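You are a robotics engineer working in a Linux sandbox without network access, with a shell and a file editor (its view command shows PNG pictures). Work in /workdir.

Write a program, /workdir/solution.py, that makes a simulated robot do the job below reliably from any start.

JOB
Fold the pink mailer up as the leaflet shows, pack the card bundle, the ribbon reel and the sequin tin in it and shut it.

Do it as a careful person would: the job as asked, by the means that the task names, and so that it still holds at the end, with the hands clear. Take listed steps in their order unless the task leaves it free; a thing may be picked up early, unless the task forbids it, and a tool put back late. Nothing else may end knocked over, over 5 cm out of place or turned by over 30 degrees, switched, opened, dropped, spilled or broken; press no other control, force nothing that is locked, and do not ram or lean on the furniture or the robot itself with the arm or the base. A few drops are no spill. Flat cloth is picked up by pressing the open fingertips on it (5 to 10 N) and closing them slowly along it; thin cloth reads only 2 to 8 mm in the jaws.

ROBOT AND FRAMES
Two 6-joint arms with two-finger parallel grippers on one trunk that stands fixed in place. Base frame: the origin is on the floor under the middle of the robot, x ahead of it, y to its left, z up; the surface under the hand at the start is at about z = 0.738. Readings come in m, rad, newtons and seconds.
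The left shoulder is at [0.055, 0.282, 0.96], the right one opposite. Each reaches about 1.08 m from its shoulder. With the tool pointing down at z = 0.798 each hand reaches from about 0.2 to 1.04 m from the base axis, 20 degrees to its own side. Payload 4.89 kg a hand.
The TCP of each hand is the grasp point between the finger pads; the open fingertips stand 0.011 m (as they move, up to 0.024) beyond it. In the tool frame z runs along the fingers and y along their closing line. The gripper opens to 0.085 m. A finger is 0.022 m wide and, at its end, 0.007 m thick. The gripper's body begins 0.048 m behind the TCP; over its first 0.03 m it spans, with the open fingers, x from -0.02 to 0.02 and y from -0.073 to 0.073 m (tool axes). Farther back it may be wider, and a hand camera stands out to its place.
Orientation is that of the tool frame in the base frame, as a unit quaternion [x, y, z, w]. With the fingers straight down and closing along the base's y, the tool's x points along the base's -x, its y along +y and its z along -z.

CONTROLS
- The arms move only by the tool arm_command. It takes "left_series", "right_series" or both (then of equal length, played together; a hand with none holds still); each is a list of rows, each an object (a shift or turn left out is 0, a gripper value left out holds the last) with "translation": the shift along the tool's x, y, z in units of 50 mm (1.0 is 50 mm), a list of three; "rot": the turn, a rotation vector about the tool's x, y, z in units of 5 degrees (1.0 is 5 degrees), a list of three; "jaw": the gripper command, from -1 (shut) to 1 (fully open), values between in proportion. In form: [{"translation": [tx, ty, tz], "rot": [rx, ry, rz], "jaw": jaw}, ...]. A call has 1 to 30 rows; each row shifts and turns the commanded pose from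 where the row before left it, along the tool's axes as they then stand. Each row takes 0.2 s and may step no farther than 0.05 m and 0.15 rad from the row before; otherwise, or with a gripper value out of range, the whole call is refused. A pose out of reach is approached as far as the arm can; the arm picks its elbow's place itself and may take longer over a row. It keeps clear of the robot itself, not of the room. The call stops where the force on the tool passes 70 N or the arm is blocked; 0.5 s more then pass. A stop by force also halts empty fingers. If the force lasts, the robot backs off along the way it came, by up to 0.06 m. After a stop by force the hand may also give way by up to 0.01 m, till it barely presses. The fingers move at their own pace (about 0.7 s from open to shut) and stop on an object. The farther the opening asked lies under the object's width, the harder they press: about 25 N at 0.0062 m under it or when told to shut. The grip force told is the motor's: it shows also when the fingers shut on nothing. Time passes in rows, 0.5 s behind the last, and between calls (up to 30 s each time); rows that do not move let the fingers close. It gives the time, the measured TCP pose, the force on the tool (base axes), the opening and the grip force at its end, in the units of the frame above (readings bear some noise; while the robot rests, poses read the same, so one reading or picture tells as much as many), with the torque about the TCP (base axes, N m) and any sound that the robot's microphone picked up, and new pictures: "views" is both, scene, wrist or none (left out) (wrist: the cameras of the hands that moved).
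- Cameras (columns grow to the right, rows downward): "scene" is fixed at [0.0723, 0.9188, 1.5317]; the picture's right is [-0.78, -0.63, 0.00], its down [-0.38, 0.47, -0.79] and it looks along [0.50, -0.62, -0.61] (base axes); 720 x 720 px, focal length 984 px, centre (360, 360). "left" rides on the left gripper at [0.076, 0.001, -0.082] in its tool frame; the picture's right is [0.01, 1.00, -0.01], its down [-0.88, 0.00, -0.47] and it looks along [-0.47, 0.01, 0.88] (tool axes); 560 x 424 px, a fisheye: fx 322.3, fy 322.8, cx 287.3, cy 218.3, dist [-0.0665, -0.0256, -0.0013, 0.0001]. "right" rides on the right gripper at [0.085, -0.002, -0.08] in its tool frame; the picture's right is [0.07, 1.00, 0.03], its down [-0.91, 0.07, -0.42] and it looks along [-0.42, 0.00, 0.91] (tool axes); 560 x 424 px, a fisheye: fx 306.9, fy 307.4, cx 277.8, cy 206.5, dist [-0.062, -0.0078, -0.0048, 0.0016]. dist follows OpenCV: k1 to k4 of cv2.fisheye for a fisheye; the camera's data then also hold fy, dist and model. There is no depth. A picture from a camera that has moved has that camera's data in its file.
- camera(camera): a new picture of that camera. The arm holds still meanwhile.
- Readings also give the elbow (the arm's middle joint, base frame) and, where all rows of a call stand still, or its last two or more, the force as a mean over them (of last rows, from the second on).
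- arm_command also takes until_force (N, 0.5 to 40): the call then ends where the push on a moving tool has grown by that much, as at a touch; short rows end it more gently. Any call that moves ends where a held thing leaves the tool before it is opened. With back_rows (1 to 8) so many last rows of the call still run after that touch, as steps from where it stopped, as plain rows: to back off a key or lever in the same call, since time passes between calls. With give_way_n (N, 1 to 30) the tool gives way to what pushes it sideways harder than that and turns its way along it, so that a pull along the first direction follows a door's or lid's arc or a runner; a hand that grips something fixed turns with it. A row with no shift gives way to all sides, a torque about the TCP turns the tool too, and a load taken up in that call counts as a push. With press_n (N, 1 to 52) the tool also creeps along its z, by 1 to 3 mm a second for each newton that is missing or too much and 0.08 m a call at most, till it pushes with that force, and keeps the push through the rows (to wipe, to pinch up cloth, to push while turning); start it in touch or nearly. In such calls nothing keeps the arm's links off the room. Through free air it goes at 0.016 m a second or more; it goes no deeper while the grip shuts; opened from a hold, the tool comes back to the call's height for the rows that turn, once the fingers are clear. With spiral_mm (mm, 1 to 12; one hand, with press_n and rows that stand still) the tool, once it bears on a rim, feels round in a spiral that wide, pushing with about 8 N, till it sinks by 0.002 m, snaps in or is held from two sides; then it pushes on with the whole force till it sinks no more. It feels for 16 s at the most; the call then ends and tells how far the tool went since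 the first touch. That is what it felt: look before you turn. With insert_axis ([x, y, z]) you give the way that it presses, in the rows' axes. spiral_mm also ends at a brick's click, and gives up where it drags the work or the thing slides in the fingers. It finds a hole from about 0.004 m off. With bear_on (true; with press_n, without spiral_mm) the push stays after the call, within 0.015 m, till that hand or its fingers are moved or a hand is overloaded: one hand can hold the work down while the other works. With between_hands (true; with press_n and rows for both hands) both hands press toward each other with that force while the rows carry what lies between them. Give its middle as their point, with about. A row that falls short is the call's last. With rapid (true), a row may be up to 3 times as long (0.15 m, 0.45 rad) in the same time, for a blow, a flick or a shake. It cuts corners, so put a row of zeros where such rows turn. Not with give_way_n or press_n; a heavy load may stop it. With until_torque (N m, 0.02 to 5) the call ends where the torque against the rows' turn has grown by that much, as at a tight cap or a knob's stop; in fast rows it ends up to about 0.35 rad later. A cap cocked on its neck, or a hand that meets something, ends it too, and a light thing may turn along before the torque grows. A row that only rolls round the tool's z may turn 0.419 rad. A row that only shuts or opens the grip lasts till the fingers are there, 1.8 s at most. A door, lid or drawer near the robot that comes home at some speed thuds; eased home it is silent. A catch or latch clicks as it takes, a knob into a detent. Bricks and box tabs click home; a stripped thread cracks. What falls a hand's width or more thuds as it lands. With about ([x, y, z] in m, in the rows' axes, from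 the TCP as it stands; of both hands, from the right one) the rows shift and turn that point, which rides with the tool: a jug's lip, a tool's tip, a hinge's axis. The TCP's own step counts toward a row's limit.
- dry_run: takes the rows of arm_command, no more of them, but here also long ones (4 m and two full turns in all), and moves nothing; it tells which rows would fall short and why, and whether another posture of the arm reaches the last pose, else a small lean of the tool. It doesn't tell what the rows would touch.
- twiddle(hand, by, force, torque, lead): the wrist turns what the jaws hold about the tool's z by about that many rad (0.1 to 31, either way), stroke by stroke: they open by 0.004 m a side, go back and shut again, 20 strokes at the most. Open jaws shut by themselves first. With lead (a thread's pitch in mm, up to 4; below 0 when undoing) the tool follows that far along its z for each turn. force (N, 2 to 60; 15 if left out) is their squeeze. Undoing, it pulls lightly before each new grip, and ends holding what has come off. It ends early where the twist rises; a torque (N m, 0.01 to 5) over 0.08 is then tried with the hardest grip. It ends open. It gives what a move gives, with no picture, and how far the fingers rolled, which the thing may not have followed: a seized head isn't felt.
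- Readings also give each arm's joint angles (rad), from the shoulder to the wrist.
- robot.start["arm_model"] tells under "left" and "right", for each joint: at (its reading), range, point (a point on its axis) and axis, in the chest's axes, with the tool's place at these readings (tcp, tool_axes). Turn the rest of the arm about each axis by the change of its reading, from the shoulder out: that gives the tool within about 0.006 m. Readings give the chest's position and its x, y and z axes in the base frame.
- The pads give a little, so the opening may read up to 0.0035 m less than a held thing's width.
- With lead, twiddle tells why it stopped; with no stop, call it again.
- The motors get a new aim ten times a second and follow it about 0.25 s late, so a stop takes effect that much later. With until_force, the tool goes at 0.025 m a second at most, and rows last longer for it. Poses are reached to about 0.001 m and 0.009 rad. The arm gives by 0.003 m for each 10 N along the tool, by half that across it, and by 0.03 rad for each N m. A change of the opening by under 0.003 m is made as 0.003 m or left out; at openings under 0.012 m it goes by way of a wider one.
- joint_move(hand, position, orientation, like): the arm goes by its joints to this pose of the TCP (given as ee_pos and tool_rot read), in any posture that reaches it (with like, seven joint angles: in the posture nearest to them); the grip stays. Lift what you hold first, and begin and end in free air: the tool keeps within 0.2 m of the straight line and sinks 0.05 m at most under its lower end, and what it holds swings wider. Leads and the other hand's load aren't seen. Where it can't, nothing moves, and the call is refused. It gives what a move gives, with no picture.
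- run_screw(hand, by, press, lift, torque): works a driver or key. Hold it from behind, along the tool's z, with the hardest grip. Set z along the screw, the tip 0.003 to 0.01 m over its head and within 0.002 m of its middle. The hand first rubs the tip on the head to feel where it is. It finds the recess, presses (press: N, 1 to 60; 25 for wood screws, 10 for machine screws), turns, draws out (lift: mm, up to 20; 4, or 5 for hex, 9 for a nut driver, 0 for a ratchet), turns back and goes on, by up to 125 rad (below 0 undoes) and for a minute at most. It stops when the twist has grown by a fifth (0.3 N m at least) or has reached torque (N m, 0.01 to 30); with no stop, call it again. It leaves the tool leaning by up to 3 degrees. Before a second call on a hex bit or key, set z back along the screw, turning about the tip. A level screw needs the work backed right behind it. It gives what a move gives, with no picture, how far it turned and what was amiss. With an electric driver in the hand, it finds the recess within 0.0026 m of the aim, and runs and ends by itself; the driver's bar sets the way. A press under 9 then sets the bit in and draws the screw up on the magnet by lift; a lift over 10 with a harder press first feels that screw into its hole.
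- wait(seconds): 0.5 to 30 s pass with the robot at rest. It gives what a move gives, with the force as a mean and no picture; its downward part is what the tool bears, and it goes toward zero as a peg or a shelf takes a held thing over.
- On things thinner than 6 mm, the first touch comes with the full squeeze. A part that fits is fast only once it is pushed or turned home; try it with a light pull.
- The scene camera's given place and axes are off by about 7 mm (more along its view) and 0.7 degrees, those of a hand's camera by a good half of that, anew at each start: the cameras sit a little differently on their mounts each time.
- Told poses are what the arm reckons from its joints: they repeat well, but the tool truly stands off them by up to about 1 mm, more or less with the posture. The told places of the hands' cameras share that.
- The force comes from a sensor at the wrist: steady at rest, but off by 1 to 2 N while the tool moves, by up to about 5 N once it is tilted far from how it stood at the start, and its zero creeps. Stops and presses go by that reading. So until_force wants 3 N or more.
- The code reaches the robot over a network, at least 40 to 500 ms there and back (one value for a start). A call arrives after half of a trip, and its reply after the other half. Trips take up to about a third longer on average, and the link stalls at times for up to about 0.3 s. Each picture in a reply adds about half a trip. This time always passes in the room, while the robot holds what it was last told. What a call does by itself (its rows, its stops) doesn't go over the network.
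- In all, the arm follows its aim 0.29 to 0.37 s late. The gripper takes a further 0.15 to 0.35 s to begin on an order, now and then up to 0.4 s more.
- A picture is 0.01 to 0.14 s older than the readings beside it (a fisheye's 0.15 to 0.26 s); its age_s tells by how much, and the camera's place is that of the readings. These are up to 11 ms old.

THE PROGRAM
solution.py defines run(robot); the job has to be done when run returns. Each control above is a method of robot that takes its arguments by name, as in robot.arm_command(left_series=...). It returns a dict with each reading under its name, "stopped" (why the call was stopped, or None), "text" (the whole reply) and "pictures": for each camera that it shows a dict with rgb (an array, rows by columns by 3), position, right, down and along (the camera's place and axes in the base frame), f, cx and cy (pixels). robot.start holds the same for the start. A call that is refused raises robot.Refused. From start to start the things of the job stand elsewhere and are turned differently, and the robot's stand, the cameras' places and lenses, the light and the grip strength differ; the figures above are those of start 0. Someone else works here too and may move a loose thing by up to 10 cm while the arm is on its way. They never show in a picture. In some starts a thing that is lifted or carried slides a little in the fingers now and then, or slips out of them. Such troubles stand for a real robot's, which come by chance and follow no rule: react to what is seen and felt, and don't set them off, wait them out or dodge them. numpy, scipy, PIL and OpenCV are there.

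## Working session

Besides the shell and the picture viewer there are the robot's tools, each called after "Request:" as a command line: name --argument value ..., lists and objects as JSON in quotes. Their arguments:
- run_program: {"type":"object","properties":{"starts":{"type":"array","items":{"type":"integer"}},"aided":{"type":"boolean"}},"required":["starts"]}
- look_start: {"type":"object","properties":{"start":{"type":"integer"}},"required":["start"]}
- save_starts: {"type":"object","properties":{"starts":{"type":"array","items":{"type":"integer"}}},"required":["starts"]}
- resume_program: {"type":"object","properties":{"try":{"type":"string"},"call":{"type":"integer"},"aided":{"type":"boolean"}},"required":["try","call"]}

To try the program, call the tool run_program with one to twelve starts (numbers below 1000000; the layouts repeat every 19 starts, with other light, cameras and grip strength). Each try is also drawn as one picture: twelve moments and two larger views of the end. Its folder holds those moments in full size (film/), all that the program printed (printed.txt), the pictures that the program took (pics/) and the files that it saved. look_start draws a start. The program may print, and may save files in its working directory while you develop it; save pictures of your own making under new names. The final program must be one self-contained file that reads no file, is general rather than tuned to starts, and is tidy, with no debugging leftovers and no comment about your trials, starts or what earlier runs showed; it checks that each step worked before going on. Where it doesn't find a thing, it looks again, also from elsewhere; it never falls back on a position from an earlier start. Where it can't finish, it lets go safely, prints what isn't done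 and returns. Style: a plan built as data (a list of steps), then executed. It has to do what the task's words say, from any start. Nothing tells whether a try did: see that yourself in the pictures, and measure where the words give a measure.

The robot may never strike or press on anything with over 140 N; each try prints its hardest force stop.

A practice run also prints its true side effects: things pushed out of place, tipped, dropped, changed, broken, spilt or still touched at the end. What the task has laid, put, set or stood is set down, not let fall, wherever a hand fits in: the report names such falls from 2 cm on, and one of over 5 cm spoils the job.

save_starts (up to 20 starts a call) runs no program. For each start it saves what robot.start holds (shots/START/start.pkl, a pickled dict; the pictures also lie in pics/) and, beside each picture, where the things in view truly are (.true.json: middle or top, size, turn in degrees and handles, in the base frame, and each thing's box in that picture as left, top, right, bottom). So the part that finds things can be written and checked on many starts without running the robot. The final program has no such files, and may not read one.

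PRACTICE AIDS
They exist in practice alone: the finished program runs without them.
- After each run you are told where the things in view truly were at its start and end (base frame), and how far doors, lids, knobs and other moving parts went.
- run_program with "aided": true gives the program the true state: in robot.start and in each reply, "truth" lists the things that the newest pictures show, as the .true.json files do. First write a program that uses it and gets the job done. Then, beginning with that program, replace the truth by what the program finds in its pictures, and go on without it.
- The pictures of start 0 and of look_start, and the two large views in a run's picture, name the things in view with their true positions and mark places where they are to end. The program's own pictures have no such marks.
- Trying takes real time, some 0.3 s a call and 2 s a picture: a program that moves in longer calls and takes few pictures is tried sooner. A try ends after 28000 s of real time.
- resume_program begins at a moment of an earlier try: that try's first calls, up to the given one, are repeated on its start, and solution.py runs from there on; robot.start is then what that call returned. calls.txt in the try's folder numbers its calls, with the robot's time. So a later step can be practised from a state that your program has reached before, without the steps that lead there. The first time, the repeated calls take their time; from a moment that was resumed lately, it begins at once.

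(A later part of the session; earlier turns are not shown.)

```bash
cd /workdir && ls -la . src dev runs | head -120 && cat src/a_core.py
```

```text
.:
total 80
drwxr-xr-x  8 agent agent  4096 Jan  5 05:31 .
drwxr-xr-x 22 root  root   4096 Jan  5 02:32 ..
drwxr-xr-x  2 agent agent  4096 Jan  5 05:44 dev
drwxr-xr-x  2 agent agent  4096 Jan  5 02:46 pics
drwxr-xr-x 46 agent agent  4096 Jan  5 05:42 runs
drwxr-xr-x 41 agent agent  4096 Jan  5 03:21 shots
-rw-r--r--  1 agent agent 38128 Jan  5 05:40 solution.py
drwxr-xr-x  2 agent agent  4096 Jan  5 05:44 src
drwxr-xr-x  3 agent agent  4096 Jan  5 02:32 start0

dev:
total 68
drwxr-xr-x 2 agent agent 4096 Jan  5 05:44 .
drwxr-xr-x 8 agent agent 4096 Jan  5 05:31 ..
-rwxr-xr-x 1 agent agent 1622 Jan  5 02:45 base0.py
-rwxr-xr-x 1 agent agent 4128 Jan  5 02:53 base1.py
-rwxr-xr-x 1 agent agent  628 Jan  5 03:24 build.py
-rwxr-xr-x 1 agent agent  955 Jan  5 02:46 cam.py
-rwxr-xr-x 1 agent agent  653 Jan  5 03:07 e1.py
-rwxr-xr-x 1 agent agent 1427 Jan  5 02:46 geo.py
-rwxr-xr-x 1 agent agent 5924 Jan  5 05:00 hooks.py
-rwxr-xr-x 1 agent agent   88 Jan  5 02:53 l
-rw-r--r-- 1 agent agent 2489 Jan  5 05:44 lib.py
-rwxr-xr-x 1 agent agent  596 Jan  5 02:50 m.py
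-rwxr-xr-x 1 agent agent 5252 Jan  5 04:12 mock.py
-rwxr-xr-x 1 agent agent  127 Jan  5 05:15 p

runs:
total 184
drwxr-xr-x 46 agent agent 4096 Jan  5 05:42 .
drwxr-xr-x  8 agent agent 4096 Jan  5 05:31 ..
drwxr-xr-x  4 agent agent 4096 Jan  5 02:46 002_start4
drwxr-xr-x  4 agent agent 4096 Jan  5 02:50 003_start0
drwxr-xr-x  3 agent agent 4096 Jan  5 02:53 004_start0
drwxr-xr-x  4 agent agent 4096 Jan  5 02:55 005_start0
drwxr-xr-x  3 agent agent 4096 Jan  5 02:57 006_start0
drwxr-xr-x  3 agent agent 4096 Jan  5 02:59 007_start0
drwxr-xr-x  3 agent agent 4096 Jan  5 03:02 008_start0
drwxr-xr-x  4 agent agent 4096 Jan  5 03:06 009_start0
drwxr-xr-x  3 agent agent 4096 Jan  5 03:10 010_start0
drwxr-xr-x  4 agent agent 4096 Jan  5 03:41 012_start0
drwxr-xr-x  4 agent agent 4096 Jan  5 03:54 013_start0
drwxr-xr-x  4 agent agent 4096 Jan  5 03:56 014_start0
drwxr-xr-x  3 agent agent 4096 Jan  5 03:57 015_start0
drwxr-xr-x  3 agent agent 4096 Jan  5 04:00 016_start0
drwxr-xr-x  3 agent agent 4096 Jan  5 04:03 017_start0
drwxr-xr-x  4 agent agent 4096 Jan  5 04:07 018_start0
drwxr-xr-x  3 agent agent 4096 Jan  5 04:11 019_start0
drwxr-xr-x  3 agent agent 4096 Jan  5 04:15 020_start0
drwxr-xr-x  3 agent agent 4096 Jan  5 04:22 021_start0
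drwxr-xr-x  3 agent agent 4096 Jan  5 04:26 022_start0
drwxr-xr-x  4 agent agent 4096 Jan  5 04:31 023_start0
drwxr-xr-x  4 agent agent 4096 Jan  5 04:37 024_start0
drwxr-xr-x  4 agent agent 4096 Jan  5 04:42 025_start0
drwxr-xr-x  4 agent agent 4096 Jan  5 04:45 026_start0
drwxr-xr-x  4 agent agent 4096 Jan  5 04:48 027_start0
drwxr-xr-x  4 agent agent 4096 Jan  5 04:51 028_start0
drwxr-xr-x  3 agent agent 4096 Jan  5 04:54 029_start0
drwxr-xr-x  3 agent agent 4096 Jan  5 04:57 030_start0
drwxr-xr-x  4 agent agent 4096 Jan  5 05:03 031_start0
drwxr-xr-x  4 agent agent 4096 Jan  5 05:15 032_start0
drwxr-xr-x  4 agent agent 4096 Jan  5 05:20 033_start0
drwxr-xr-x  4 agent agent 4096 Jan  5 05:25 034_start0
drwxr-xr-x  4 agent agent 4096 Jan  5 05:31 035_start0
drwxr-xr-x  3 agent agent 4096 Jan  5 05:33 036_start0
drwxr-xr-x  4 agent agent 4096 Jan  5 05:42 037_start0
drwxr-xr-x  4 agent agent 4096 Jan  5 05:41 037_start1
drwxr-xr-x  4 agent agent 4096 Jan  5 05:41 037_start2
drwxr-xr-x  4 agent agent 4096 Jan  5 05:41 037_start3
drwxr-xr-x  4 agent agent 4096 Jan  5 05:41 037_start4
drwxr-xr-x  4 agent agent 4096 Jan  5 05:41 037_start5
drwxr-xr-x  4 agent agent 4096 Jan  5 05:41 037_start6
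drwxr-xr-x  4 agent agent 4096 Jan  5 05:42 037_start7
drwxr-xr-x  4 agent agent 4096 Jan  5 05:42 037_start8
drwxr-xr-x  4 agent agent 4096 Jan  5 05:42 037_start9

src:
total 52
drwxr-xr-x 2 agent agent  4096 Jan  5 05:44 .
drwxr-xr-x 8 agent agent  4096 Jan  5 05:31 ..
-rw-r--r-- 1 agent agent 10365 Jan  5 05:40 a_core.py
-rw-r--r-- 1 agent agent  5564 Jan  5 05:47 b_mailer.py
-rw-r--r-- 1 agent agent  7675 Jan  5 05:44 c_vision.py
-rw-r--r-- 1 agent agent 15117 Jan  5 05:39 d_fold.py
"""Folds a roll-end mailer from its flat blank, packs three gifts in it and shuts it."""
import re
from dataclasses import dataclass, field, replace
from typing import NamedTuple, Optional

import cv2
import numpy as np
from scipy import ndimage
from scipy.optimize import least_squares
from scipy.spatial.transform import Rotation

# Lengths are in metres, forces in newtons and angles in degrees.
# The mailer's frame lies on the table under the middle of its floor: U points
# from the front wall to the back wall and V to the left. A side is +1 (left) or -1.
U, V, UP = np.eye(3)
LEFT, RIGHT = 1, -1
HAND = {LEFT: "left", RIGHT: "right"}

OPEN = 0.085            # widest opening of the jaws
PAD_HALF = 0.011        # half the width of a finger
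PAD_THICK = 0.007       # thickness of a fingertip
HEEL = 0.032            # how far a finger's linkage stands out behind its pad
BOARD = 0.0025          # thickness of the card
RIM = 0.0066            # width of the strip on top of a double side wall


class Failed(Exception):
    """A step did not come out as it should."""


# ---------------------------------------------------------------- geometry

def unit(vector):
    vector = np.asarray(vector, float)
    return vector / np.linalg.norm(vector)


def turn(axis, degrees):
    return Rotation.from_rotvec(unit(axis) * np.radians(degrees)).as_matrix()


def heading(vector):
    return float(np.degrees(np.arctan2(vector[1], vector[0])))


def toward(degrees):
    return turn(UP, degrees) @ U


def wrapped(degrees, period=360.0):
    return (degrees + period / 2) % period - period / 2


def tool_axes(camera_side, lean_to=U, lean=0.0):
    """Fingers down, the camera on the given side, and the wrist leant over toward lean_to."""
    x = unit(camera_side)
    upright = np.column_stack([x, np.cross(-UP, x), -UP])
    return turn(np.cross(UP, lean_to), lean) @ upright


def tip_length(opening):
    """How far the fingertips stand beyond the TCP at this opening."""
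    return np.sqrt(0.0575 ** 2 - (opening / 2 - 0.0056) ** 2) - 0.0331


class Pose(NamedTuple):
    """A place and axes of the TCP in the base frame, and the opening asked (None keeps it)."""
    at: np.ndarray
    axes: np.ndarray
    opening: Optional[float] = None

    def shifted(self, by):
        return self._replace(at=self.at + by)

    def opened(self, opening):
        return self._replace(opening=opening)


def tip_pose(point, axes, opening=0.0):
    """The pose that has the middle between the fingertips at this point."""
    return Pose(np.asarray(point, float) - axes[:, 2] * tip_length(opening), axes, opening)


# -------------------------------------------------------------------- arms

class Arms:
    """Plays paths of poses as rows of arm_command, and keeps track of the commanded poses."""

    WRIST, LINK, OFFSET = 0.242, 0.100, 0.133    # TCP to wrist, wrist link, sideways offset
    FOLDED, STRETCHED = 0.20, 0.805              # usable distances from shoulder to forearm's end
    GIVE = 0.0004                                # how far the fingertips give sideways for each newton

    def __init__(self, robot):
        self.robot = robot
        self.reply = robot.start
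        self.clicks = 0
        self.aim = {side: self.pose(side) for side in HAND}
        chest = np.array(robot.start["chest position"])
        self.base = {side: chest + robot.start["arm_model"][name]["point"][0] for side, name in HAND.items()}

    def pose(self, side):
        name = HAND[side]
        return Pose(np.array(self.reply[name + "_ee_pos"]),
                    Rotation.from_quat(self.reply[name + "_tool_rot"]).as_matrix())

    def force(self, side):
        return np.array(self.reply[HAND[side] + "_ft_force"])

    def opening(self, side):
        return self.reply[HAND[side] + "_opening"]

    def tip(self, side):
        pose = self.pose(side)
        return pose.at + pose.axes[:, 2] * tip_length(self.opening(side))

    def homeward(self, side, point):
        """The level direction from a point to this arm's base."""
        return unit((self.base[side] - point) * [1, 1, 0])

    def posture(self, side, pose):
        """Where the wrist's middle and the forearm's end are with the hand at this pose, and how far it is rolled."""
        wrist = pose.at - self.WRIST * pose.axes[:, 2]
        out = wrist - self.base[side]
        swing = np.degrees(np.arcsin(min(1.0, self.OFFSET / np.hypot(*out[:2]))))
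        across = toward(heading(out) + side * swing + 90)
        link = -unit(np.cross(pose.axes[:, 2], across))
        return wrist, wrist + side * self.OFFSET * across + self.LINK * link, heading(link @ pose.axes)

    def slack(self, side, poses):
        """How much reach is to spare at the worst of these poses; below 0 it is out of reach."""
        spare = []
        for pose in poses:
            wrist, forearm, roll = self.posture(side, pose)
            span = np.linalg.norm(forearm - self.base[side])
            spare += [self.STRETCHED - span, span - self.FOLDED, (170 - abs(roll)) * 0.003,
                      np.hypot(*(wrist - self.base[side])[:2]) - self.FOLDED]
        return min(spare)

    def resync(self, *sides):
        for side in sides:
            self.aim[side] = self.pose(side)

    def _steps(self, paths, step):
        """Cuts paths into one pose a row. The hands reach the poses of the same number together."""
        steps = {side: [self.aim[side]] for side in paths}
        for index in range(max(map(len, paths.values()))):
            legs = {side: (steps[side][-1], path[min(index, len(path) - 1)]) for side, path in paths.items()}
            twists = {side: Rotation.from_matrix(start.axes.T @ goal.axes).as_rotvec()
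                      for side, (start, goal) in legs.items()}
            count = int(np.ceil(max(1, *(np.linalg.norm(twist) / 0.145 for twist in twists.values()),
                                    *(np.linalg.norm(goal.at - start.at) / step for start, goal in legs.values()))))
            for side, (start, goal) in legs.items():
                for share in np.arange(1, count + 1) / count:
                    axes = start.axes @ Rotation.from_rotvec(share * twists[side]).as_matrix()
                    steps[side].append(Pose(start.at + share * (goal.at - start.at), axes, goal.opening))
        return {side: poses[1:] for side, poses in steps.items()}

    def _row(self, side, goal):
        at, axes, _ = self.aim[side]
        row = {"translation": (axes.T @ (goal.at - at) / 0.05).tolist(),
               "rot": (Rotation.from_matrix(axes.T @ goal.axes).as_rotvec(degrees=True) / 5).tolist()}
        if goal.opening is not None:
            row["jaw"] = float(np.clip(2 * goal.opening / OPEN - 1, -1, 1))
        self.aim[side] = goal.opened(None)
        return row

    def _take(self, reply):
        self.reply = reply
        self.clicks += reply["text"].count("click")

    def move(self, paths, step=0.045, rest=0, views=None, carrying=False, **options):
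        """Moves the hands along {side: poses}, by at most step a row, and then rests for some rows.

        Gives True if until_force ended the move.
        """
        steps = {side: poses + (poses or [self.aim[side]])[-1:] * rest
                 for side, poses in self._steps(paths, step).items()}
        total = max(map(len, steps.values()))
        for first in range(0, total, 30):
            series = {HAND[side] + "_series": [self._row(side, pose) for pose in poses[first:first + 30]]
                      for side, poses in steps.items()}
            if views and first + 30 >= total:
                series["views"] = views
            self._take(self.robot.arm_command(**series, **options))
            stopped = self.reply["stopped"]
            if not stopped:
                continue
            self.resync(*HAND)
            if "until_force" in options and "as much as was asked" in stopped:
                return True
            if carrying or "left the tool" not in stopped:
                raise Failed(stopped)
            # Card that only lay against both fingers has come off them: go on.
            done = first + int(re.search(r"row (\d+)", stopped + " row 1").group(1)) - 1
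            remaining = {side: poses[min(done, total - 1):] for side, poses in steps.items()}
            return self.move(remaining, step * 1.01, 0, views, **options)
        return False

    def travel(self, paths, **options):
        """A move that ends in free air, where the readings tell the commanded poses anew."""
        self.move(paths, **options)
        self.resync(*paths)

    def feel(self, side, shift, force, step=0.002):
        """Moves a hand straight until it touches; gives whether it did."""
        return self.move({side: [self.aim[side].shifted(shift)]}, step=step, until_force=force)

    def press(self, side, way, force, path, step, **options):
        """Plays a path while the hand keeps up a push in the given direction."""
        self.move({side: path}, step=step, press_n=force, insert_axis=(self.aim[side].axes.T @ way).tolist(), **options)

    def bear_down(self, side, force):
        """Presses a hand straight down from just over the work, and leaves it pressing."""
        idle, path = self.force(side), []
        for _ in range(4):
            self.press(side, -UP, force, path, 0.002, rest=4, bear_on=True)
            self.resync(side)
            felt = self.force(side) - idle
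            if felt[2] > 0.7 * force and np.hypot(*felt[:2]) < 0.1 * force:
                return
            path = [self.aim[side].shifted(felt * [1, 1, 0] * self.GIVE)]
        if felt[2] < 0.7 * force:
            raise Failed("the holding hand found nothing to press on")

    def set_jaws(self, side, opening):
        self.move({side: [self.aim[side].opened(opening)]})

    def wait(self, seconds):
        self._take(self.robot.wait(seconds=seconds))

    def swing(self, side, start, goal):
        """Poses from start to goal that roll the wrist the way round that its joint allows."""
        first, last = (self.posture(side, pose)[2] for pose in (start, goal))
        if abs(first - last) < 110:
            return [goal]
        middle = Pose((start.at + goal.at) / 2, tool_axes(U), goal.opening)
        more = (first + last) / 2 - self.posture(side, middle)[2]
        return [middle._replace(axes=tool_axes(toward(more))), goal]
```

```bash
cd /workdir && cat src/b_mailer.py src/c_vision.py
```

```text
# ------------------------------------------------------------------ mailer

@dataclass
class Mailer:
    """The mailer as rigid panels on hinges. A point is named by where it lies in the flat blank."""
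    origin: np.ndarray      # on the table, under the middle of the floor
    yaw: float
    length: float           # of the floor, along V
    width: float            # of the floor, along U
    height: float
    folds: dict = field(default_factory=dict)    # {panel: angle of its crease}

    @property
    def axes(self):
        return turn(UP, self.yaw)

    @property
    def ear_line(self):
        return self.length / 2 - 0.0032

    @property
    def ear_length(self):
        return 0.45 * self.width

    @property
    def roll_line(self):
        return self.length / 2 + self.height - 0.0005

    @property
    def side_end(self):
        return self.roll_line + RIM + self.height - 0.0015

    @property
    def lid_line(self):
        return self.width / 2 + self.height - 0.0005

    @property
    def tuck_line(self):
        return self.lid_line + self.width - 0.003

    @property
    def tuck_length(self):
        return self.height - 0.006

    @property
    def wing_line(self):
        return self.length / 2 - 0.0108

    @property
    def wing_depth(self):
        return self.height - 0.009

    def hinge(self, panel):
        """A panel's parent, a point of its crease and the way it runs from there. A panel is (kind, side)."""
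        kind, side = panel
        return {
            "front": (None, -self.width / 2 * U, -U),
            "back": (None, self.width / 2 * U, U),
            "lid": (BACK, self.lid_line * U, U),
            "tuck": (LID, self.tuck_line * U, U),
            "wing": (LID, side * self.wing_line * V, side * V),
            "front ear": (FRONT, side * self.ear_line * V, side * V),
            "back ear": (BACK, side * self.ear_line * V, side * V),
            "outer": (None, side * self.length / 2 * V, side * V),
            "rim": (("outer", side), side * self.roll_line * V, side * V),
            "inner": (("rim", side), side * (self.roll_line + RIM) * V, side * V),
        }[kind]

    def outline(self, panel):
        """The corners of a panel, or for None of the floor, in the flat blank."""
        kind, side = panel or ("floor", 0)
        wall, height, width, ear, wing = self.width / 2, self.height, self.width, self.ear_length, self.wing_depth
        quarter = np.radians([0, 22, 45, 68, 90])
        ear_shape = [(wall + 0.002, 0), (wall + 0.003, ear), (wall + height - 0.017, ear),
                     (wall + height - 0.004, 0.6 * ear), (wall + height - 0.002, 0)]
        wing_shape = [(0.003, 0), (0.1 * width, 0.4 * wing), (0.24 * width, 0.73 * wing), (0.43 * width, wing),
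                      (0.76 * width, wing), (width - 0.009, 0)]
        tuck_shape = [(0, 0), *zip(self.tuck_length - 0.014 * (1 - np.sin(quarter)), 0.014 * (np.cos(quarter) - 1))]
        half = np.array({
            "floor": [(-wall, self.length / 2), (wall, self.length / 2)],
            "front": [(-wall, self.ear_line), (-wall - height, self.ear_line)],
            "back": [(wall, self.ear_line), (self.lid_line, self.ear_line)],
            "lid": [(self.lid_line, self.wing_line), (self.tuck_line, self.wing_line)],
            "tuck": np.add(tuck_shape, (self.tuck_line, self.wing_line - 0.006)),
            "wing": np.add(wing_shape, (self.lid_line, self.wing_line)),
            "front ear": np.add(ear_shape, (0, self.ear_line)) * (-1, 1),
            "back ear": np.add(ear_shape, (0, self.ear_line)),
            "outer": [(wall, self.length / 2), (wall, self.roll_line)],
            "rim": [(wall - 0.002, self.roll_line), (wall - 0.002, self.roll_line + RIM)],
            "inner": [(wall - 0.004, self.roll_line + RIM), (wall - 0.0065, self.side_end)],
        }[kind])
        if not side:
            half = np.vstack([half, half[::-1] * (1, -1)])
        elif kind in ("outer", "rim", "inner"):
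            half = np.vstack([half, half[::-1] * (-1, 1)])
        return np.column_stack([half * (1, side or 1), np.full(len(half), BOARD / 2)])

    def placing(self, panel, folds=None):
        """The turn and shift that take a panel from the flat blank to where these folds put it."""
        folds = {**self.folds, **(folds or {})}
        axes, shift = np.eye(3), np.zeros(3)
        while panel is not None:
            parent, point, outward = self.hinge(panel)
            if folds.get(panel):
                pivot = point + UP * BOARD / 2
                fold = turn(np.cross(outward, UP), folds[panel])
                axes, shift = fold @ axes, fold @ (shift - pivot) + pivot
            panel = parent
        return axes, shift

    def folded(self, panel, points, folds=None):
        """Where points of a panel lie in the mailer's frame."""
        axes, shift = self.placing(panel, folds)
        return np.asarray(points, float) @ axes.T + shift

    def world(self, points):
        return self.origin + np.asarray(points, float) @ self.axes.T

    def local(self, points):
        return (np.asarray(points, float) - self.origin) @ self.axes

    def pose(self, point, axes, opening=0.0):
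        """As tip_pose, for a point and axes in the mailer's frame."""
        return tip_pose(self.world(point), self.axes @ axes, opening)


FRONT, BACK, LID, TUCK = ("front", 0), ("back", 0), ("lid", 0), ("tuck", 0)
PANELS = [None, FRONT, BACK, LID, TUCK] + [
    (kind, side) for kind in ("wing", "front ear", "back ear", "outer", "rim", "inner") for side in HAND]


# ------------------------------------------------------------------ vision

class View:
    """A picture. Its camera truly sits off the told place by mount: a shift and a turn in the camera's axes."""

    def __init__(self, picture, mount):
        self.picture, self.mount = picture, mount
        rgb = cv2.GaussianBlur(np.asarray(picture["rgb"], np.float32), (0, 0), 0.7)
        self.light = rgb.max(axis=2) / np.percentile(rgb.max(axis=2), 85)
        self.log = np.log(rgb + 8)
        self.pink = self.log @ np.float32([1, -2, 1])

    @property
    def placing(self):
        told = np.column_stack([self.picture[name] for name in ("right", "down", "along")])
        return self.picture["position"] + told @ self.mount[:3], told @ Rotation.from_rotvec(self.mount[3:]).as_matrix()

    def pixels(self, points):
        lens, (eye, axes) = self.picture, self.placing
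        rays = (points - eye) @ axes
        across = np.hypot(rays[..., 0], rays[..., 1]) + 1e-9
        angle = np.minimum(np.arctan2(across, rays[..., 2]), 1.3)
        if lens.get("model") == "fisheye":
            radius = angle * np.polyval([*lens["dist"][::-1], 1], angle ** 2)
        else:
            radius = np.tan(angle)
        focal = lens["f"], lens.get("fy", lens["f"])
        return (radius / across)[..., None] * rays[..., :2] * focal + (lens["cx"], lens["cy"])

    @staticmethod
    def sample(image, pixels):
        return ndimage.map_coordinates(image, [pixels[..., 1], pixels[..., 0]], order=1)

    def shows(self, pixels):
        """Whether these pixels lie in the picture and off the black fingers."""
        return self.sample(self.light, pixels) > 0.3


def first_panels(mailer, eye, points):
    """For each ray from the eye through a point, the number in PANELS of the panel that it meets first, or -1."""
    eye, rays = mailer.local(eye), mailer.local(points) - mailer.local(eye)
    nearest, found = np.full(len(rays), np.inf), np.full(len(rays), -1)
    for number, panel in enumerate(PANELS):
        axes, shift = mailer.placing(panel)
        start, ways, corners = (eye - shift) @ axes, rays @ axes, mailer.outline(panel)
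        depth = (BOARD / 2 - start[2]) / (ways[:, 2] + 1e-12)
        hits = start + depth[:, None] * ways
        sides = np.cross(np.roll(corners, -1, axis=0) - corners, hits[:, None] - corners)[..., 2]
        met = ((sides > 0).all(axis=1) | (sides < 0).all(axis=1)) & (depth > 0) & (depth < nearest)
        nearest[met], found[met] = depth[met], number
    return found


def edge_points(mailer, marks):
    """Places marks, each (panel's number, edge's number, share of that edge, face), in the base frame.

    Gives the points and the directions of their edges.
    """
    points, ways = np.zeros((2, len(marks), 3))
    for number in np.unique(marks[:, 0]).astype(int):
        rows = marks[:, 0] == number
        corners, edges = mailer.outline(PANELS[number]), marks[rows, 1].astype(int)
        axes, shift = mailer.placing(PANELS[number])
        along = corners[edges] - corners[edges - 1]
        flat = corners[edges - 1] + marks[rows, 2:3] * along + marks[rows, 3:] * UP * BOARD / 2
        points[rows], ways[rows] = flat @ axes.T + shift, along @ axes.T
    return mailer.world(points), ways @ mailer.axes.T


def silhouette(mailer, eye):
    """Marks on those edges that the eye sees against the room, and for each the way off the card."""
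    marks = []
    for number, panel in enumerate(PANELS):
        (axes, shift), corners = mailer.placing(panel), mailer.outline(panel)
        face = np.sign((mailer.local(eye) - shift) @ axes[:, 2])
        for edge, span in enumerate(np.linalg.norm(corners - np.roll(corners, 1, axis=0), axis=1)):
            count = int(span / 0.007)
            marks += [(number, edge, (index + 0.5) / count, face) for index in range(count)]
    marks = np.array(marks)
    points, ways = edge_points(mailer, marks)
    off = np.cross(ways, points - eye)
    off /= np.linalg.norm(off, axis=1, keepdims=True)
    card = np.array([first_panels(mailer, eye, points + by * off) >= 0 for by in (-0.009, -0.003, 0.003, 0.009)])
    sense = (card[0] & card[1] & ~card[2] & ~card[3]).astype(int) - (~card[0] & ~card[1] & card[2] & card[3])
    return marks[sense != 0], (off * sense[:, None])[sense != 0]


def match_edges(mailer, view, reach):
    """Looks, so far to both sides of the mailer's silhouette, for where the pink ends.

    Gives the marks that found an edge, its pixels, and the directions of the search.
    """
    marks, off = silhouette(mailer, view.placing[0])
    points = edge_points(mailer, marks)[0]
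    pixels = view.pixels(points)
    normals = view.pixels(points + 0.001 * off) - pixels
    scale = np.linalg.norm(normals, axis=1, keepdims=True)
    normals, limits = normals / scale, np.clip(scale * reach * 1000, 3, 60)
    steps = np.arange(-limits.max() - 4, limits.max() + 4, 0.5)
    lines = pixels[:, None] + steps[:, None] * normals[:, None]
    drop = -8 * ndimage.gaussian_filter1d(view.sample(view.pink, lines), 2.5, axis=1, order=1)
    drop *= ndimage.minimum_filter1d(view.shows(lines), 15, axis=1) * (abs(steps) <= limits)
    best = np.argmax(drop * (1 - 0.3 * abs(steps) / limits), axis=1)
    peak = np.maximum(drop, 0) ** 4 * (abs(steps - steps[best, None]) < 2.2)
    found = drop[np.arange(len(best)), best] > 0.1
    shifts = peak[found] @ steps / peak[found].sum(axis=1)
    return marks[found], pixels[found] + shifts[:, None] * normals[found], normals[found]


def fit_mailer(mailer, views, reaches, loose=(), survey=False):
    """Moves the mailer, and turns its loose panels, until its silhouette matches the views.

    A survey also finds its sizes, the table's height and the cameras' mounts.
    Gives the mailer and the number of marks that agree.
    """
    mounts = list({id(view.mount): view.mount for view in views}.values()) if survey else []
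    guess = np.concatenate([mailer.origin[:2], [mailer.yaw], [mailer.folds.get(panel, 0) for panel in loose]])
    spread = np.array([0.03, 0.03, 10] + [8] * len(loose))
    if survey:
        guess = np.concatenate([guess, [mailer.origin[2], mailer.length, mailer.width, mailer.height], *mounts])
        spread = np.concatenate([spread, [0.01] * 4, ([0.003] * 3 + [0.007] * 3) * len(mounts)])

    def built(changes):
        (x, y, yaw), angles, rest = np.split(guess + changes * spread, [3, 3 + len(loose)])
        moved = replace(mailer, origin=np.array([x, y, mailer.origin[2]]), yaw=yaw,
                        folds={**mailer.folds, **dict(zip(loose, angles))})
        if survey:
            moved.origin[2], moved.length, moved.width, moved.height = rest[:4]
            for mount, values in zip(mounts, rest[4:].reshape(-1, 6)):
                mount[:] = values
        return moved

    def misses(changes, matches):
        marks, pixels, normals = map(np.concatenate, zip(*matches))
        points = np.split(edge_points(built(changes), marks)[0], np.cumsum([len(match[0]) for match in matches]))
        seen = np.concatenate([view.pixels(its_points) for view, its_points in zip(views, points)])
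        return ((seen - pixels) * normals).sum(axis=1)

    def costs(changes, matches, blur):
        miss = misses(changes, matches) / blur
        return np.concatenate([np.sign(miss) * np.sqrt(np.log1p(miss ** 2)), changes])

    changes = np.zeros(len(guess))
    for reach in reaches:
        matches = [match_edges(built(changes), view, reach) for view in views]
        changes = least_squares(costs, changes, args=(matches, 200 * reach), max_nfev=12).x
    agreeing = int((abs(misses(changes, matches)) < 1.5).sum())
    return built(changes), agreeing
```

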